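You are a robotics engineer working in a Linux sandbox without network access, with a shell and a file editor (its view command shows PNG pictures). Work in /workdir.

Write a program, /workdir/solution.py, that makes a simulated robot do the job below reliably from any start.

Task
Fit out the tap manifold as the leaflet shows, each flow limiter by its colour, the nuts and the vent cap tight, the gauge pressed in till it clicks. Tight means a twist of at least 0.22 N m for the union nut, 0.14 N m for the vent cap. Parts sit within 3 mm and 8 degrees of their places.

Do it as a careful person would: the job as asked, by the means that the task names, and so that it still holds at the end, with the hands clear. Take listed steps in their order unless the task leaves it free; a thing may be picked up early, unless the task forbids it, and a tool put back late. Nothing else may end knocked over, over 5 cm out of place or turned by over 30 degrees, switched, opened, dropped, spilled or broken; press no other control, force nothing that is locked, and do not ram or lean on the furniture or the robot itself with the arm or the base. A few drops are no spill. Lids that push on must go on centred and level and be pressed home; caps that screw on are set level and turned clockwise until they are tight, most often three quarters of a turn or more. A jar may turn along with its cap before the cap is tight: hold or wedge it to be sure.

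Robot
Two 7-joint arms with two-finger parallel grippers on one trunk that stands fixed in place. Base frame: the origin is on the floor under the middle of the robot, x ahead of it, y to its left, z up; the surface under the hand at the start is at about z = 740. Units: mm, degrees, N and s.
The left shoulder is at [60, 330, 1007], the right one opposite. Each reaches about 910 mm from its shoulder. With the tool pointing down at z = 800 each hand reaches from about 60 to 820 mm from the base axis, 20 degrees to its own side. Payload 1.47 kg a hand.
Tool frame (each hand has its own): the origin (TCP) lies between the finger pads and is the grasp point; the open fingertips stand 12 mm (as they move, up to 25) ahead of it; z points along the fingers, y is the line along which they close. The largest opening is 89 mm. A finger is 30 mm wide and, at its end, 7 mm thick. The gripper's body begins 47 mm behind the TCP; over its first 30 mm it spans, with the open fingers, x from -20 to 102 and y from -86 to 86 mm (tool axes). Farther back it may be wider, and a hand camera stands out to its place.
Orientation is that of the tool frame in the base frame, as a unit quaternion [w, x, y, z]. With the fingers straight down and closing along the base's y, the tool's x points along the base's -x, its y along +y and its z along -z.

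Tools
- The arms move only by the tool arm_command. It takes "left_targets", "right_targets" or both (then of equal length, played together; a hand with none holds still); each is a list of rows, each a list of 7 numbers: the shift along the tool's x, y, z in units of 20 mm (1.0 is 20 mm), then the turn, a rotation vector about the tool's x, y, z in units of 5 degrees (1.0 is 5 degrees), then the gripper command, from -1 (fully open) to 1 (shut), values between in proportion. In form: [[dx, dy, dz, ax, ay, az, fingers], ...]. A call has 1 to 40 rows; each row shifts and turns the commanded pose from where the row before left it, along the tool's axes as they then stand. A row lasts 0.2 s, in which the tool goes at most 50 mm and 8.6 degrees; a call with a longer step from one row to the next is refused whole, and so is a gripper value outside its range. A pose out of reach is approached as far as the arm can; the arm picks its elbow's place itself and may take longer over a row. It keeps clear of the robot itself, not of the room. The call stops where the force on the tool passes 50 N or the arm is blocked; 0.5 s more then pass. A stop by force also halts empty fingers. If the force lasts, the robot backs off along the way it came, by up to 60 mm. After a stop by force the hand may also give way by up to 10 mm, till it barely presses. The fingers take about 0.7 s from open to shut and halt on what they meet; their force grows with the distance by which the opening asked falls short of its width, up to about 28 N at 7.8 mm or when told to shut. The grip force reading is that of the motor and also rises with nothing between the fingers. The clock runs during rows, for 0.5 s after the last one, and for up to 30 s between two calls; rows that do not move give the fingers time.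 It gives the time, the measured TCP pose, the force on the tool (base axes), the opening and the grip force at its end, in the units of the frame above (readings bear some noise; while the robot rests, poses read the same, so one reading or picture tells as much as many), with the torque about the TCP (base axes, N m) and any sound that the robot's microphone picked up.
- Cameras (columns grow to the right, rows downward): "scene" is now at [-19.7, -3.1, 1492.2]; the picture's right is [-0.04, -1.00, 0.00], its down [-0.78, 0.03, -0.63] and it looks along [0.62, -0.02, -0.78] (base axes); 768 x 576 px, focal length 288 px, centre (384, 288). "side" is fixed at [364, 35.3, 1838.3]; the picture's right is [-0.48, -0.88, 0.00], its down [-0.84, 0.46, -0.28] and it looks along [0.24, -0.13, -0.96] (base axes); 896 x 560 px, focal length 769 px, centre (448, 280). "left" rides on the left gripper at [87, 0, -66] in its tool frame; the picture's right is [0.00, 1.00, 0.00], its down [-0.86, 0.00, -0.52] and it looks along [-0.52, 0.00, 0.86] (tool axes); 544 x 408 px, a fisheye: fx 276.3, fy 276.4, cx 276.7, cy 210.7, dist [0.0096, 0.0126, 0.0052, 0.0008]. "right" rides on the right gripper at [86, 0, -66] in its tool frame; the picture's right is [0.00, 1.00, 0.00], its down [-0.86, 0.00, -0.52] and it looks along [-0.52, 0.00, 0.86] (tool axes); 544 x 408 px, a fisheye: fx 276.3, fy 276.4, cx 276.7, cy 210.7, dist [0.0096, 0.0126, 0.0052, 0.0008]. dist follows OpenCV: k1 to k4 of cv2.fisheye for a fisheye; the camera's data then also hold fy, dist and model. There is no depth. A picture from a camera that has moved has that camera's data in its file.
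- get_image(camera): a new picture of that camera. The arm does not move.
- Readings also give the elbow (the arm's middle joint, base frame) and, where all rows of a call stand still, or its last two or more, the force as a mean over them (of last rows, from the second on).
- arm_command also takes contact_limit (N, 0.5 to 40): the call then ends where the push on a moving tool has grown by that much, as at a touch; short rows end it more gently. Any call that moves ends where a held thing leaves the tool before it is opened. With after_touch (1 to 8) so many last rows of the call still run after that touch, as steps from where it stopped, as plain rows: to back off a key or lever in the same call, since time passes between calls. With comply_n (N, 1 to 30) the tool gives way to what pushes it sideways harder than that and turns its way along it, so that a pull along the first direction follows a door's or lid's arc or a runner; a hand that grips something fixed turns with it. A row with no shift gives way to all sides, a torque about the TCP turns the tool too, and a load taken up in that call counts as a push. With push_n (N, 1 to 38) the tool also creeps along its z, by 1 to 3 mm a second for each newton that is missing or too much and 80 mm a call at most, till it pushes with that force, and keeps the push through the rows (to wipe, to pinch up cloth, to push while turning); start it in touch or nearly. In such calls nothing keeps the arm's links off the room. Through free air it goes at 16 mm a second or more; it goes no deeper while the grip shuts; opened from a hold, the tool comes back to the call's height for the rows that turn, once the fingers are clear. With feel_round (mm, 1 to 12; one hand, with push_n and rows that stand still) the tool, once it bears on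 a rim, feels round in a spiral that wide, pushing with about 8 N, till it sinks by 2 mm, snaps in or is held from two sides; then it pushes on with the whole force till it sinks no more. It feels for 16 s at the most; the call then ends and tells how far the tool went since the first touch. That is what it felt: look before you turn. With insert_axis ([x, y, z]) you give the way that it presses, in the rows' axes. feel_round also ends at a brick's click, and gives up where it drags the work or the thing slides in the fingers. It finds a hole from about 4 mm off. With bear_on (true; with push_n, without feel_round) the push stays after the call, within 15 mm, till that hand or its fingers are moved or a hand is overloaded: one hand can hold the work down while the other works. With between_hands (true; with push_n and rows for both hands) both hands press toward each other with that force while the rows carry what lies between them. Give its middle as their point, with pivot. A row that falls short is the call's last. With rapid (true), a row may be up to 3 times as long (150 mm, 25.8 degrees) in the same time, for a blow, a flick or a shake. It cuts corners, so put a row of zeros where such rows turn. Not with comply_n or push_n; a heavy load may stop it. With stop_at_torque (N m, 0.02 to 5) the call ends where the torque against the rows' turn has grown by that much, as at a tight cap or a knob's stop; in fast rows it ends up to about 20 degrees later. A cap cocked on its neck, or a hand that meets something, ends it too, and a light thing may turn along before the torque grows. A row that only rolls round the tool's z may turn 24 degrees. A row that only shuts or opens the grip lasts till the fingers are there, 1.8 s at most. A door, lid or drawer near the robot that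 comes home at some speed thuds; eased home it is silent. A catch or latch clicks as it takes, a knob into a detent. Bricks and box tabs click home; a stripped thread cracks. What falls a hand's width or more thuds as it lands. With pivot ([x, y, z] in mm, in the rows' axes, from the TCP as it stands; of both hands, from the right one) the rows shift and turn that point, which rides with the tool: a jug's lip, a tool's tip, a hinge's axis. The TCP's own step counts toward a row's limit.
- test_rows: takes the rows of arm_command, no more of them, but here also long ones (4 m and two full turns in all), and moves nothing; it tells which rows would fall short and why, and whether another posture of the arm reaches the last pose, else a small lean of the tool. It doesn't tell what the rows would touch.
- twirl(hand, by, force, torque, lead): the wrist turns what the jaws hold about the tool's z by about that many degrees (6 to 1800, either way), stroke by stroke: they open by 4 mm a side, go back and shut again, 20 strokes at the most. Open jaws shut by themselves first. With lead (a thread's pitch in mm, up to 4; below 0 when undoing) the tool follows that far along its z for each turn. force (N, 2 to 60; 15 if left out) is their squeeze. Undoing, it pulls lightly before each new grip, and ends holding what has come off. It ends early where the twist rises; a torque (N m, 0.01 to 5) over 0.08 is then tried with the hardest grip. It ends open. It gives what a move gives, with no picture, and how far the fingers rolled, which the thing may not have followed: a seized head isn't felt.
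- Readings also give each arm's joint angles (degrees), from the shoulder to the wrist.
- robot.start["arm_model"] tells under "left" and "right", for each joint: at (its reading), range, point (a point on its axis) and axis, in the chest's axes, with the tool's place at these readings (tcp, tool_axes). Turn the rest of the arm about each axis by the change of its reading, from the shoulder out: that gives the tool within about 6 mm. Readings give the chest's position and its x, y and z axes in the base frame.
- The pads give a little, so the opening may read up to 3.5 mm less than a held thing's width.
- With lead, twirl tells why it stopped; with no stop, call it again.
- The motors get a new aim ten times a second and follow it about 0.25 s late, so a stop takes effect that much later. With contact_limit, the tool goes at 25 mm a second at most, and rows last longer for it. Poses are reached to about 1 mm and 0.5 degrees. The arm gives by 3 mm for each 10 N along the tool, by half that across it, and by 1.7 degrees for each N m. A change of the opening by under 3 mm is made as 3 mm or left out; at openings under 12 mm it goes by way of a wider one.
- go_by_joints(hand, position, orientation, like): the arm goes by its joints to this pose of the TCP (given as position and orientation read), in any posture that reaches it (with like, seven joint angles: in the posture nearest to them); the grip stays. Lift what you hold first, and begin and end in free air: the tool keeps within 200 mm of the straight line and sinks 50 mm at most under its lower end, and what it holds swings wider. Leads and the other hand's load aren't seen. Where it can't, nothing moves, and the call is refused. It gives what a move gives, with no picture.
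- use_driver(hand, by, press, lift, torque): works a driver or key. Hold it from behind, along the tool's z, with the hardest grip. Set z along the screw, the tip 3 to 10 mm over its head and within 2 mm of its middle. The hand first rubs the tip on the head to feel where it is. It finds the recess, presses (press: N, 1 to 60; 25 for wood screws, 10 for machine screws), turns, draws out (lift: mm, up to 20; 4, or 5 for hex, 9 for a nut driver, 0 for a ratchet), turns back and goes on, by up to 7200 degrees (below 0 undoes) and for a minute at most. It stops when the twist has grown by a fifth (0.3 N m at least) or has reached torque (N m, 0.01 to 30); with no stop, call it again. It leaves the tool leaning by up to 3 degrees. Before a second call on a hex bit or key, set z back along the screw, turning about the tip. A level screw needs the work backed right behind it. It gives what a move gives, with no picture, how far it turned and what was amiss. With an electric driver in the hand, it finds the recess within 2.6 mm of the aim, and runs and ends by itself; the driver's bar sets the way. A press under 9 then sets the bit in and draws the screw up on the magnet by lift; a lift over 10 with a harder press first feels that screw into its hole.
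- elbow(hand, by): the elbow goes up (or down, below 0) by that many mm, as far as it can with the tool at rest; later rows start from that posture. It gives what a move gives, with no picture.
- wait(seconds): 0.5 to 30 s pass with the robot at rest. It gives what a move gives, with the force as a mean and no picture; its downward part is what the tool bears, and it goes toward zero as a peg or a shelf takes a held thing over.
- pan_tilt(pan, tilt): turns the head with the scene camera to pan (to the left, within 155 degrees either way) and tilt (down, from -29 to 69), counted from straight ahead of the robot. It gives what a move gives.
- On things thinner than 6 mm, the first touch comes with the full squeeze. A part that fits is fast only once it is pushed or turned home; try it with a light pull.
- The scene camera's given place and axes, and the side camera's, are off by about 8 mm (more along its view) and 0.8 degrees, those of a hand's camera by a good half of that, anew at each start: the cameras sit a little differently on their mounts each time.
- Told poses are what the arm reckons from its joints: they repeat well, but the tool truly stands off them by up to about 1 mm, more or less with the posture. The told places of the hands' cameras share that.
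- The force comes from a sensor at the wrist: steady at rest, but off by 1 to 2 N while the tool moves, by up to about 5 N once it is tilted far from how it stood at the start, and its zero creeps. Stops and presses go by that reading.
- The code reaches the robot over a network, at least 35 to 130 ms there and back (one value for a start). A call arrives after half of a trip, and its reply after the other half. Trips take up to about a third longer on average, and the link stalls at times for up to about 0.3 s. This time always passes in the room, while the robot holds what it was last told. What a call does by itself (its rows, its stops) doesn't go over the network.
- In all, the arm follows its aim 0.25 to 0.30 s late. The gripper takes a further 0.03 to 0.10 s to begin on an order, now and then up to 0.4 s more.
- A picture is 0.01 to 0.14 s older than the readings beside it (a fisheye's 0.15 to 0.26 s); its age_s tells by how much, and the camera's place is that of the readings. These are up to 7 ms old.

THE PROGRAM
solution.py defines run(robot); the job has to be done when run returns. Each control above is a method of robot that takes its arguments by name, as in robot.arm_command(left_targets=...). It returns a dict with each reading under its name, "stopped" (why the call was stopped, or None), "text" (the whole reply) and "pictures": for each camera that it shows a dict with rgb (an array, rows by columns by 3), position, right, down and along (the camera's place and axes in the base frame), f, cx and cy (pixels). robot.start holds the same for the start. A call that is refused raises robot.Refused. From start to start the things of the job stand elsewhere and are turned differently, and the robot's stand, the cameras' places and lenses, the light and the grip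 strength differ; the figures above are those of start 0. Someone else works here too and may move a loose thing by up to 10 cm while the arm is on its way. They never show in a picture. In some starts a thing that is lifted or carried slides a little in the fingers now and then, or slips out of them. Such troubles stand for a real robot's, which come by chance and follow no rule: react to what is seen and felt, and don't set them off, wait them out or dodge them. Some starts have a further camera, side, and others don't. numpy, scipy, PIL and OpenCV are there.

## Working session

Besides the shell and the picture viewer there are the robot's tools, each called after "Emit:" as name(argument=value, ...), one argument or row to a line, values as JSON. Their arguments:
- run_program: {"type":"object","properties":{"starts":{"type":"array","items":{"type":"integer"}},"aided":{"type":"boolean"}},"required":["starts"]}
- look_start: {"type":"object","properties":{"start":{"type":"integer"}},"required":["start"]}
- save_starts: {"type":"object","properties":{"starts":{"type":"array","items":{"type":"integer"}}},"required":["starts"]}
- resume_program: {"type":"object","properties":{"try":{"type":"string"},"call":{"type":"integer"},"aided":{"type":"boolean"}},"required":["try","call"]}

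Start 0 reads:
t: 0.0
left_position: [432.8, 162.5, 1035.5]
left_orientation: [-0.001, 0.0, 1.0, 0.001]
left_contact_force: [0.0, 0.0, 0.0]
left_wrist_torque: [0.0, 0.0, 0.0]
left_opening: 88.9
left_grasp_force: 0.1
left_joint angles: [39.8, -13.9, -13.9, 119.7, -3.5, 74.0, -152.8]
left_elbow: [51.8, 353.0, 1304.2]
right_position: [341.8, -190.8, 1106.6]
right_orientation: [-0.001, 0.0, 1.0, 0.0]
right_contact_force: [0.0, 0.0, 0.0]
right_wrist_torque: [0.0, 0.0, 0.0]
right_opening: 88.9
right_grasp_force: 0.1
right_joint angles: [62.9, -35.4, -24.7, 122.0, -14.0, 90.9, -137.9]
right_elbow: [19.9, -456.8, 1272.9]
chest position: [-0.1, 0.2, 1007.1]
chest axes: [[1.0, 0.0004, 0.0], [-0.0004, 1.0, 0.0], [0.0, 0.0, 1.0]]
head pan, tilt: [-2.1, 51.3]
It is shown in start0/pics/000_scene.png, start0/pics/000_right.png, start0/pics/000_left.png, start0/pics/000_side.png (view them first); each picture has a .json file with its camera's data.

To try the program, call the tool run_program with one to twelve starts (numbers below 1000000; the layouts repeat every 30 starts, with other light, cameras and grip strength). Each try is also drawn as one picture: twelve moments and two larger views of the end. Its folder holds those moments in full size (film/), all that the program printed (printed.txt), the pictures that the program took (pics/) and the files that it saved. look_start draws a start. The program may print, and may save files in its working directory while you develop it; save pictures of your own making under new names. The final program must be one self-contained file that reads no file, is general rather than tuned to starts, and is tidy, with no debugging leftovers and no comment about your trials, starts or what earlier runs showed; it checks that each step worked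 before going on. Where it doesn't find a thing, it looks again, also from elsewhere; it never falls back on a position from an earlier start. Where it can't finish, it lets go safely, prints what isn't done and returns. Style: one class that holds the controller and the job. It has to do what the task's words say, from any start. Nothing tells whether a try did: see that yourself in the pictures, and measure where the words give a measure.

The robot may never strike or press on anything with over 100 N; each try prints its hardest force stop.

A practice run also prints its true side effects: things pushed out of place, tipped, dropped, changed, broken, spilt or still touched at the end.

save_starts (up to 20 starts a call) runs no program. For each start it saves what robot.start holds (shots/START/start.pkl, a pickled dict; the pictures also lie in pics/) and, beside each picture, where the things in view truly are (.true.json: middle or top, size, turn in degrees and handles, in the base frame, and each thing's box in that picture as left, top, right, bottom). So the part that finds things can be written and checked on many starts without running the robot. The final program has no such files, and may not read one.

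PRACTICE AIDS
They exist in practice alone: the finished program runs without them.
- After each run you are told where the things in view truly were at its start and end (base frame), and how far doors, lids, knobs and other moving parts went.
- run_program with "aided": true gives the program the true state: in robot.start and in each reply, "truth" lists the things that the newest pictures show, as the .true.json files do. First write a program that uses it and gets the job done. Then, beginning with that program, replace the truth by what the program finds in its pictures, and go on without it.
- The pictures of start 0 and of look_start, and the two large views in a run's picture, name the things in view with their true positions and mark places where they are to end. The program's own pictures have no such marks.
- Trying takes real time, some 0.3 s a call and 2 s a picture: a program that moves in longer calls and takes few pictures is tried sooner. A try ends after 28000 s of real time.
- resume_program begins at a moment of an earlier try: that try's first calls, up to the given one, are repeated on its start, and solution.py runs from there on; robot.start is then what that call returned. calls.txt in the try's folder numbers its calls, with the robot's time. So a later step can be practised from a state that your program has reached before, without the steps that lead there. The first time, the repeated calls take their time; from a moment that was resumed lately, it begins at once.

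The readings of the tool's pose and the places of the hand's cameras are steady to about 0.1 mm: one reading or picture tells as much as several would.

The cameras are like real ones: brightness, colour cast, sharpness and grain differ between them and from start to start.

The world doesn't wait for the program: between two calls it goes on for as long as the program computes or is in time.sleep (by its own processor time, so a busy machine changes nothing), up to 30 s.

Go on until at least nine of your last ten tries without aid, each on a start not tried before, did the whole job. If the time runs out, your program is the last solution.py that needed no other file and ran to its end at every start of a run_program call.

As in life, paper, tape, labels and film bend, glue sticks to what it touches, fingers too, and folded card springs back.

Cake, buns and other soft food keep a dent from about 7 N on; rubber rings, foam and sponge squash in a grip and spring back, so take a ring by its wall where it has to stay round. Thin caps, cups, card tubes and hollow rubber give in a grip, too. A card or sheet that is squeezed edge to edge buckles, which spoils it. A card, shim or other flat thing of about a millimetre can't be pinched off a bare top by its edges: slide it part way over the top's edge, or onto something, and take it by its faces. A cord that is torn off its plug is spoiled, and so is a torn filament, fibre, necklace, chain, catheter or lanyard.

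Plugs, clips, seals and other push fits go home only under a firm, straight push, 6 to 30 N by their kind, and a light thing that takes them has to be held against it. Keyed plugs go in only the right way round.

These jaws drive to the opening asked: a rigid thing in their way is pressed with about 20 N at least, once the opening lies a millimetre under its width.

```bash
cd /workdir; ls -laR . | head -50; cat start0/pics/*.json; nproc; python3 -c "import cv2, scipy, numpy; print(cv2.__version__, scipy.__version__, numpy.__version__)"; python3 --version
```

```text
.:
total 16
drwxr-xr-x  4 agent agent 4096 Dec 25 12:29 .
drwxr-xr-x 22 root  root  4096 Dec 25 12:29 ..
drwxr-xr-x  2 agent agent 4096 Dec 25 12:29 pics
drwxr-xr-x  3 agent agent 4096 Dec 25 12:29 start0

./pics:
total 8
drwxr-xr-x 2 agent agent 4096 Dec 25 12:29 .
drwxr-xr-x 4 agent agent 4096 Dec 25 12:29 ..

./start0:
total 12
drwxr-xr-x 3 agent agent 4096 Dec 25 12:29 .
drwxr-xr-x 4 agent agent 4096 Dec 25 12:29 ..
drwxr-xr-x 2 agent agent 4096 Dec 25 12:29 pics

./start0/pics:
total 1812
drwxr-xr-x 2 agent agent   4096 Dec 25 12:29 .
drwxr-xr-x 3 agent agent   4096 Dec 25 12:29 ..
-rw-r--r-- 1 agent agent    269 Jan  1  1970 000_left.json
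-rw-r--r-- 1 agent agent 275561 Jan  1  1970 000_left.png
-rw-r--r-- 1 agent agent    271 Jan  1  1970 000_right.json
-rw-r--r-- 1 agent agent 335681 Jan  1  1970 000_right.png
-rw-r--r-- 1 agent agent    195 Jan  1  1970 000_scene.json
-rw-r--r-- 1 agent agent 496245 Jan  1  1970 000_scene.png
-rw-r--r-- 1 agent agent    193 Jan  1  1970 000_side.json
-rw-r--r-- 1 agent agent 715114 Jan  1  1970 000_side.png
{"position": [346.2, 162.3, 1101.4], "right": [0.0016, 1.0, 0.0002], "down": [0.8564, -0.0014, 0.5163], "along": [0.5164, -0.0006, -0.8564], "f": 276.3, "cx": 276.7, "cy": 210.7, "fy": 276.4, "dist": [0.0096, 0.0126, 0.0052, 0.0008], "model": "fisheye", "age_s": 0.207}{"position": [254.4, -191.3, 1172.6], "right": [0.0014, 1.0, -0.0012], "down": [0.8563, -0.0006, 0.5166], "along": [0.5166, -0.0018, -0.8563], "f": 276.3, "cx": 276.7, "cy": 210.7, "fy": 276.4, "dist": [0.0096, 0.0126, 0.0052, 0.0008], "model": "fisheye", "age_s": 0.196}{"position": [-19.7, -3.1, 1492.2], "right": [-0.0369, -0.9993, 0.0], "down": [-0.7798, 0.0288, -0.6254], "along": [0.625, -0.0231, -0.7803], "f": 288.3, "cx": 384.0, "cy": 288.0, "age_s": 0.037}{"position": [364.0, 35.3, 1838.3], "right": [-0.48, -0.8773, 0.0], "down": [-0.843, 0.4612, -0.2768], "along": [0.2429, -0.1329, -0.9609], "f": 769.3, "cx": 448.0, "cy": 280.0, "age_s": 0.025}2
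4.12.0 1.16.1 2.3.5
Python 3.13.15
```

View /workdir/start0/pics/000_scene.png

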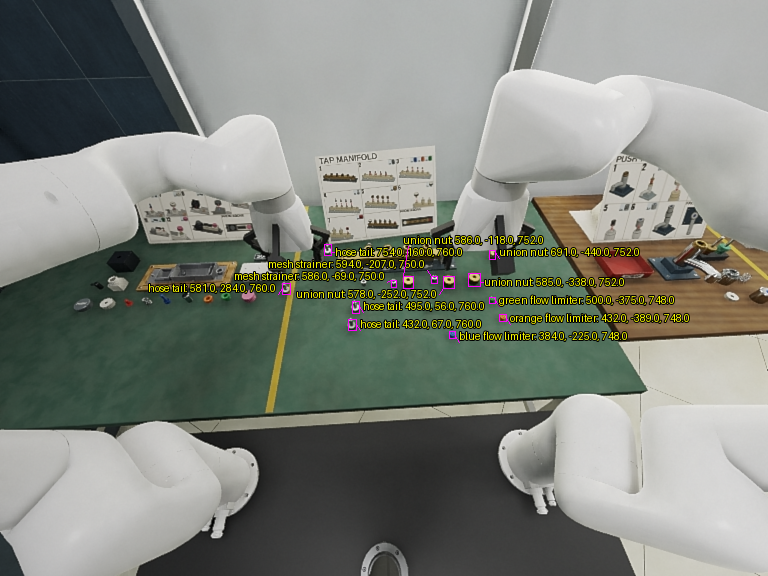

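View /workdir/start0/pics/000_right.png

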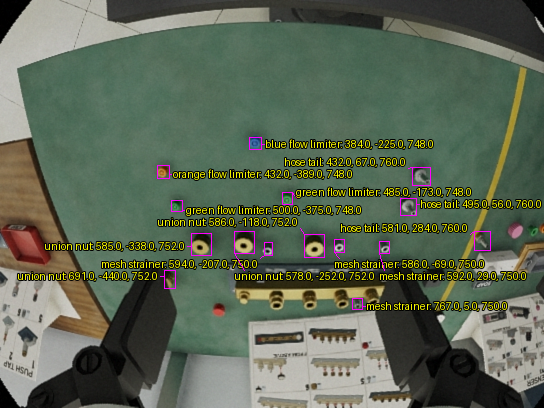

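View /workdir/start0/pics/000_left.png

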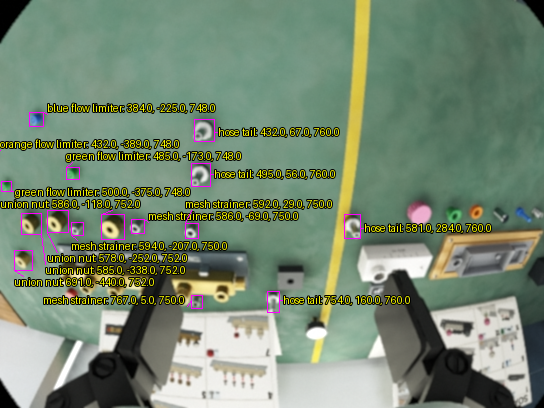

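View /workdir/start0/pics/000_side.png

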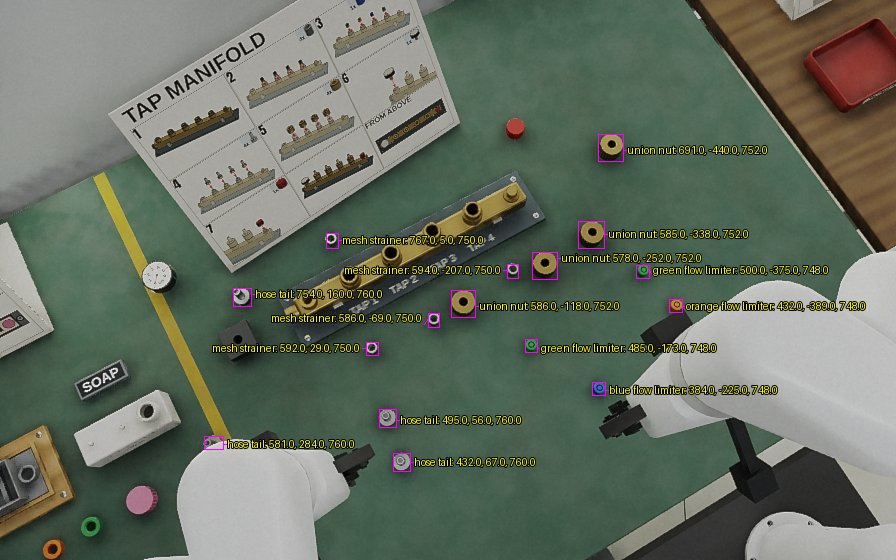

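Emit:
save_starts(
  starts=[0,1,2,3,4,5,6,7,8,9,10,11,12,13,14,15,16,17,18,19],
)

```text
shots/0: start.pkl, pics/000_scene.true.json, pics/000_right.true.json, pics/000_left.true.json, pics/000_side.true.json
shots/1: start.pkl, pics/000_scene.true.json, pics/000_right.true.json, pics/000_left.true.json, pics/000_side.true.json
shots/2: start.pkl, pics/000_scene.true.json, pics/000_right.true.json, pics/000_left.true.json, pics/000_side.true.json
shots/3: start.pkl, pics/000_scene.true.json, pics/000_right.true.json, pics/000_left.true.json, pics/000_side.true.json
shots/4: start.pkl, pics/000_scene.true.json, pics/000_right.true.json, pics/000_left.true.json, pics/000_side.true.json
shots/5: start.pkl, pics/000_scene.true.json, pics/000_right.true.json, pics/000_left.true.json, pics/000_side.true.json
shots/6: start.pkl, pics/000_scene.true.json, pics/000_right.true.json, pics/000_left.true.json, pics/000_side.true.json
shots/7: start.pkl, pics/000_scene.true.json, pics/000_right.true.json, pics/000_left.true.json, pics/000_side.true.json
shots/8: start.pkl, pics/000_scene.true.json, pics/000_right.true.json, pics/000_left.true.json, pics/000_side.true.json
shots/9: start.pkl, pics/000_scene.true.json, pics/000_right.true.json, pics/000_left.true.json, pics/000_side.true.json
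shots/10: start.pkl, pics/000_scene.true.json, pics/000_right.true.json, pics/000_left.true.json, pics/000_side.true.json
shots/11: start.pkl, pics/000_scene.true.json, pics/000_right.true.json, pics/000_left.true.json, pics/000_side.true.json
shots/12: start.pkl, pics/000_scene.true.json, pics/000_right.true.json, pics/000_left.true.json, pics/000_side.true.json
shots/13: start.pkl, pics/000_scene.true.json, pics/000_right.true.json, pics/000_left.true.json, pics/000_side.true.json
shots/14: start.pkl, pics/000_scene.true.json, pics/000_right.true.json, pics/000_left.true.json, pics/000_side.true.json
shots/15: start.pkl, pics/000_scene.true.json, pics/000_right.true.json, pics/000_left.true.json, pics/000_side.true.json
shots/16: start.pkl, pics/000_scene.true.json, pics/000_right.true.json, pics/000_left.true.json, pics/000_side.true.json
shots/17: start.pkl, pics/000_scene.true.json, pics/000_right.true.json, pics/000_left.true.json, pics/000_side.true.json
shots/18: start.pkl, pics/000_scene.true.json, pics/000_right.true.json, pics/000_left.true.json, pics/000_side.true.json
shots/19: start.pkl, pics/000_scene.true.json, pics/000_right.true.json, pics/000_left.true.json, pics/000_side.true.json
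```

Emit:
look_start(
  start=1,
)

```text
t: 0.0
left_position: [474.5, 292.9, 1037.7]
left_orientation: [0.0, -0.001, 1.0, 0.0]
left_contact_force: [0.0, 0.0, 0.0]
left_wrist_torque: [0.0, 0.0, 0.0]
left_opening: 88.8
left_grasp_force: 0.0
left_joint angles: [72.9, -25.2, -56.7, 117.2, -21.3, 78.1, -156.4]
left_elbow: [73.0, 437.0, 1284.1]
right_position: [430.2, -171.1, 1034.4]
right_orientation: [0.0, 0.0, 1.0, 0.0]
right_contact_force: [0.0, 0.0, 0.0]
right_wrist_torque: [0.0, 0.0, 0.0]
right_opening: 88.8
right_grasp_force: 0.0
right_joint angles: [82.4, -24.7, -49.6, 120.5, -19.1, 76.9, -139.9]
right_elbow: [88.1, -426.0, 1287.0]
chest position: [-0.1, -0.1, 1007.1]
chest axes: [[1.0, 0.0004, 0.0], [-0.0004, 1.0, 0.0], [0.0, 0.0, 1.0]]
head pan, tilt: [-3.6, 43.6]
pictures: runs/002_start1/pics/000_scene.png, runs/002_start1/pics/000_right.png, runs/002_start1/pics/000_left.png, runs/002_start1/pics/000_side.png
```

Emit:
save_starts(
  starts=[20,21,22,23,24,25,26,27,28,29],
)

```text
shots/20: start.pkl, pics/000_scene.true.json, pics/000_right.true.json, pics/000_left.true.json, pics/000_side.true.json
shots/21: start.pkl, pics/000_scene.true.json, pics/000_right.true.json, pics/000_left.true.json, pics/000_side.true.json
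shots/22: start.pkl, pics/000_scene.true.json, pics/000_right.true.json, pics/000_left.true.json, pics/000_side.true.json
shots/23: start.pkl, pics/000_scene.true.json, pics/000_right.true.json, pics/000_left.true.json, pics/000_side.true.json
shots/24: start.pkl, pics/000_scene.true.json, pics/000_right.true.json, pics/000_left.true.json, pics/000_side.true.json
shots/25: start.pkl, pics/000_scene.true.json, pics/000_right.true.json, pics/000_left.true.json, pics/000_side.true.json
shots/26: start.pkl, pics/000_scene.true.json, pics/000_right.true.json, pics/000_left.true.json, pics/000_side.true.json
shots/27: start.pkl, pics/000_scene.true.json, pics/000_right.true.json, pics/000_left.true.json, pics/000_side.true.json
shots/28: start.pkl, pics/000_scene.true.json, pics/000_right.true.json, pics/000_left.true.json, pics/000_side.true.json
shots/29: start.pkl, pics/000_scene.true.json, pics/000_right.true.json, pics/000_left.true.json, pics/000_side.true.json
```

```bash
cd /workdir; ls shots/0 shots/0/pics; cat shots/0/pics/000_side.true.json; python3 -c "
import pickle
d=pickle.load(open('shots/0/start.pkl','rb'))
for k,v in d.items():
    if k=='pictures':
        for c,p in v.items(): print(c,{a:(b if a!='rgb' else b.shape) for a,b in p.items()})
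    else: print(k,v)
"
```

```text
shots/0:
pics
start.pkl

shots/0/pics:
000_left.json
000_left.png
000_left.true.json
000_right.json
000_right.png
000_right.true.json
000_scene.json
000_scene.png
000_scene.true.json
000_side.json
000_side.png
000_side.true.json
{"time_s": 0.0, "things": [{"name": "mesh strainer", "centre": [586.0, -69.0, 750.0], "size": [16.0, 16.0, 20.0], "yaw": 119.0, "tilt": 0, "foot_top_z": [740.0, 760.0], "box": [428, 313, 439, 327]}, {"name": "green flow limiter", "centre": [485.0, -173.0, 748.0], "size": [16.0, 16.0, 16.0], "yaw": 85.0, "tilt": 0, "foot_top_z": [740.0, 756.0], "box": [525, 339, 537, 352]}, {"name": "hose tail", "centre": [754.0, 160.0, 760.0], "size": [24.0, 24.0, 40.0], "yaw": -25.0, "tilt": 0, "foot_top_z": [740.0, 780.0], "box": [233, 288, 251, 306]}, {"name": "mesh strainer", "centre": [594.0, -207.0, 750.0], "size": [16.0, 16.0, 20.0], "yaw": 133.0, "tilt": 0, "foot_top_z": [740.0, 760.0], "box": [507, 264, 518, 278]}, {"name": "orange flow limiter", "centre": [432.0, -389.0, 748.0], "size": [16.0, 16.0, 16.0], "yaw": 29.0, "tilt": 0, "foot_top_z": [740.0, 756.0], "box": [669, 299, 682, 312]}, {"name": "hose tail", "centre": [432.0, 67.0, 760.0], "size": [24.0, 24.0, 40.0], "yaw": 142.0, "tilt": 0, "foot_top_z": [740.0, 780.0], "box": [393, 453, 410, 471]}, {"name": "mesh strainer", "centre": [767.0, 5.0, 750.0], "size": [16.0, 16.0, 20.0], "yaw": -124.0, "tilt": 0, "foot_top_z": [740.0, 760.0], "box": [326, 233, 338, 248]}, {"name": "blue flow limiter", "centre": [384.0, -225.0, 748.0], "size": [16.0, 16.0, 16.0], "yaw": -61.0, "tilt": 0, "foot_top_z": [740.0, 756.0], "box": [592, 382, 605, 395]}, {"name": "hose tail", "centre": [581.0, 284.0, 760.0], "size": [24.0, 24.0, 40.0], "yaw": 44.0, "tilt": 0, "foot_top_z": [740.0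, 780.0], "box": [204, 436, 223, 449]}, {"name": "mesh strainer", "centre": [592.0, 29.0, 750.0], "size": [16.0, 16.0, 20.0], "yaw": -68.0, "tilt": 0, "foot_top_z": [740.0, 760.0], "box": [366, 342, 378, 355]}, {"name": "green flow limiter", "centre": [500.0, -375.0, 748.0], "size": [16.0, 16.0, 16.0], "yaw": -174.0, "tilt": 0, "foot_top_z": [740.0, 756.0], "box": [636, 265, 649, 278]}, {"name": "hose tail", "centre": [495.0, 56.0, 760.0], "size": [24.0, 24.0, 40.0], "yaw": -52.0, "tilt": 0, "foot_top_z": [740.0, 780.0], "box": [379, 409, 396, 427]}, {"name": "union nut", "centre": [586.0, -118.0, 752.0], "size": [34.0, 32.0, 25.0], "yaw": -61.0, "tilt": 0, "foot_top_z": [740.0, 765.0], "box": [451, 290, 475, 317]}, {"name": "union nut", "centre": [578.0, -252.0, 752.0], "size": [34.0, 32.0, 25.0], "yaw": 178.0, "tilt": 0, "foot_top_z": [740.0, 765.0], "box": [532, 252, 557, 279]}, {"name": "union nut", "centre": [585.0, -338.0, 752.0], "size": [34.0, 32.0, 25.0], "yaw": 165.0, "tilt": 0, "foot_top_z": [740.0, 765.0], "box": [578, 221, 604, 248]}, {"name": "union nut", "centre": [691.0, -440.0, 752.0], "size": [34.0, 32.0, 25.0], "yaw": -161.0, "tilt": 0, "foot_top_z": [740.0, 765.0], "box": [598, 134, 623, 161]}]}stopped None
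text t: 0.0
left_position: [432.8, 162.5, 1035.5]
left_orientation: [-0.001, 0.0, 1.0, 0.001]
left_contact_force: [0.0, 0.0, 0.0]
left_wrist_torque: [0.0, 0.0, 0.0]
left_opening: 88.9
left_grasp_force: 0.1
left_joint angles: [39.8, -13.9, -13.9, 119.7, -3.5, 74.0, -152.8]
left_elbow: [51.8, 353.0, 1304.2]
right_position: [341.8, -190.8, 1106.6]
right_orientation: [-0.001, 0.0, 1.0, 0.0]
right_contact_force: [0.0, 0.0, 0.0]
right_wrist_torque: [0.0, 0.0, 0.0]
right_opening: 88.9
right_grasp_force: 0.1
right_joint angles: [62.9, -35.4, -24.7, 122.0, -14.0, 90.9, -137.9]
right_elbow: [19.9, -456.8, 1272.9]
chest position: [-0.1, 0.2, 1007.1]
chest axes: [[1.0, 0.0004, 0.0], [-0.0004, 1.0, 0.0], [0.0, 0.0, 1.0]]
head pan, tilt: [-2.1, 51.3]
t 0.0
left_position [432.8, 162.5, 1035.5]
left_orientation [-0.001, 0.0, 1.0, 0.001]
left_contact_force [0.0, 0.0, 0.0]
left_wrist_torque [0.0, 0.0, 0.0]
left_opening 88.9
left_grasp_force 0.1
left_joint angles [39.8, -13.9, -13.9, 119.7, -3.5, 74.0, -152.8]
left_elbow [51.8, 353.0, 1304.2]
right_position [341.8, -190.8, 1106.6]
right_orientation [-0.001, 0.0, 1.0, 0.0]
right_contact_force [0.0, 0.0, 0.0]
right_wrist_torque [0.0, 0.0, 0.0]
right_opening 88.9
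right_grasp_force 0.1
right_joint angles [62.9, -35.4, -24.7, 122.0, -14.0, 90.9, -137.9]
right_elbow [19.9, -456.8, 1272.9]
chest position [-0.1, 0.2, 1007.1]
chest axes [[1.0, 0.0004, 0.0], [-0.0004, 1.0, 0.0], [0.0, 0.0, 1.0]]
head pan, tilt [-2.1, 51.3]
scene {'position': array([ -19.7,   -3.1, 1492.2]), 'right': array([-0.0369, -0.9993,  0.    ]), 'down': array([-0.7798,  0.0288, -0.6254]), 'along': array([ 0.625 , -0.0231, -0.7803]), 'f': 288.3, 'cx': 384.0, 'cy': 288.0, 'age_s': 0.037, 'rgb': (576, 768, 3)}
right {'position': array([ 254.4, -191.3, 1172.6]), 'right': array([ 0.0014,  1.    , -0.0012]), 'down': array([ 8.563e-01, -6.000e-04,  5.166e-01]), 'along': array([ 0.5166, -0.0018, -0.8563]), 'f': 276.3, 'cx': 276.7, 'cy': 210.7, 'fy': 276.4, 'dist': array([0.0096, 0.0126, 0.0052, 0.0008]), 'model': 'fisheye', 'age_s': 0.196, 'rgb': (408, 544, 3)}
left {'position': array([ 346.2,  162.3, 1101.4]), 'right': array([1.6e-03, 1.0e+00, 2.0e-04]), 'down': array([ 0.8564, -0.0014,  0.5163]), 'along': array([ 5.164e-01, -6.000e-04, -8.564e-01]), 'f': 276.3, 'cx': 276.7, 'cy': 210.7, 'fy': 276.4, 'dist': array([0.0096, 0.0126, 0.0052, 0.0008]), 'model': 'fisheye', 'age_s': 0.207, 'rgb': (408, 544, 3)}
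side {'position': array([ 364. ,   35.3, 1838.3]), 'right': array([-0.48  , -0.8773,  0.    ]), 'down': array([-0.843 ,  0.4612, -0.2768]), 'along': array([ 0.2429, -0.1329, -0.9609]), 'f': 769.3, 'cx': 448.0, 'cy': 280.0, 'age_s': 0.025, 'rgb': (560, 896, 3)}
arm_model {'left': {'at': [39.79, -13.95, -13.91, 119.74, -3.47, 73.97, -152.81], 'range': [[-175.0, 175.0], [-116.0, 118.0], [-175.0, 175.0], [-3.0, 181.0], [-175.0, 175.0], [-95.0, 178.0], [-175.0, 175.0]], 'point': [[60.0, 330.0, 0.0], [60.0, 330.0, 0.0], [5.7, 375.2, 284.4], [51.8, 353.2, 296.6], [365.6, 197.0, 275.6], [365.6, 197.0, 275.6], [433.0, 162.3, 178.5]], 'axis': [[0.0, 0.0, -1.0], [0.64, 0.7684, 0.0], [0.1852, -0.1543, -0.9705], [0.4419, 0.8952, -0.058], [-0.854, 0.4396, 0.2783], [0.4577, 0.8891, 0.0002], [0.0018, -0.0011, 1.0]], 'slides': [False, False, False, False, False, False, False], 'tcp': [432.7, 162.5, 28.7], 'tool_axes': [[-1.0, 0.0009, 0.0018], [0.0009, 1.0, 0.0011], [-0.0018, 0.0011, -1.0]]}, 'right': {'at': [62.85, -35.42, -24.7, 121.98, -13.98, 90.94, -137.88], 'range': [[-175.0, 175.0], [-116.0, 118.0], [-175.0, 175.0], [-3.0, 181.0], [-175.0, 175.0], [-95.0, 178.0], [-175.0, 175.0]], 'point': [[60.0, -330.0, 0.0], [60.0, -330.0, 0.0], [-17.5, -481.1, 238.8], [19.8, -456.5, 266.4], [285.6, -241.6, 346.7], [285.6, -241.6, 346.7], [341.9, -190.7, 249.6]], 'axis': [[0.0, 0.0, 1.0], [-0.8898, 0.4563, 0.0], [-0.2644, -0.5157, 0.8149], [-0.6531, 0.7175, 0.2421], [0.742, 0.6703, 0.0149], [-0.6704, 0.742, 0.0005], [-0.0015, -0.0006, -1.0]], 'slides': [False, False, False, False, False, False, False], 'tcp': [341.7, -190.8, 99.8], 'tool_axes': [[-1.0, 0.0005, 0.0015], [0.0005, 1.0, -0.0006], [-0.0015, -0.0006, -1.0]]}}
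```

View /workdir/runs/002_start1/pics/000_side.png

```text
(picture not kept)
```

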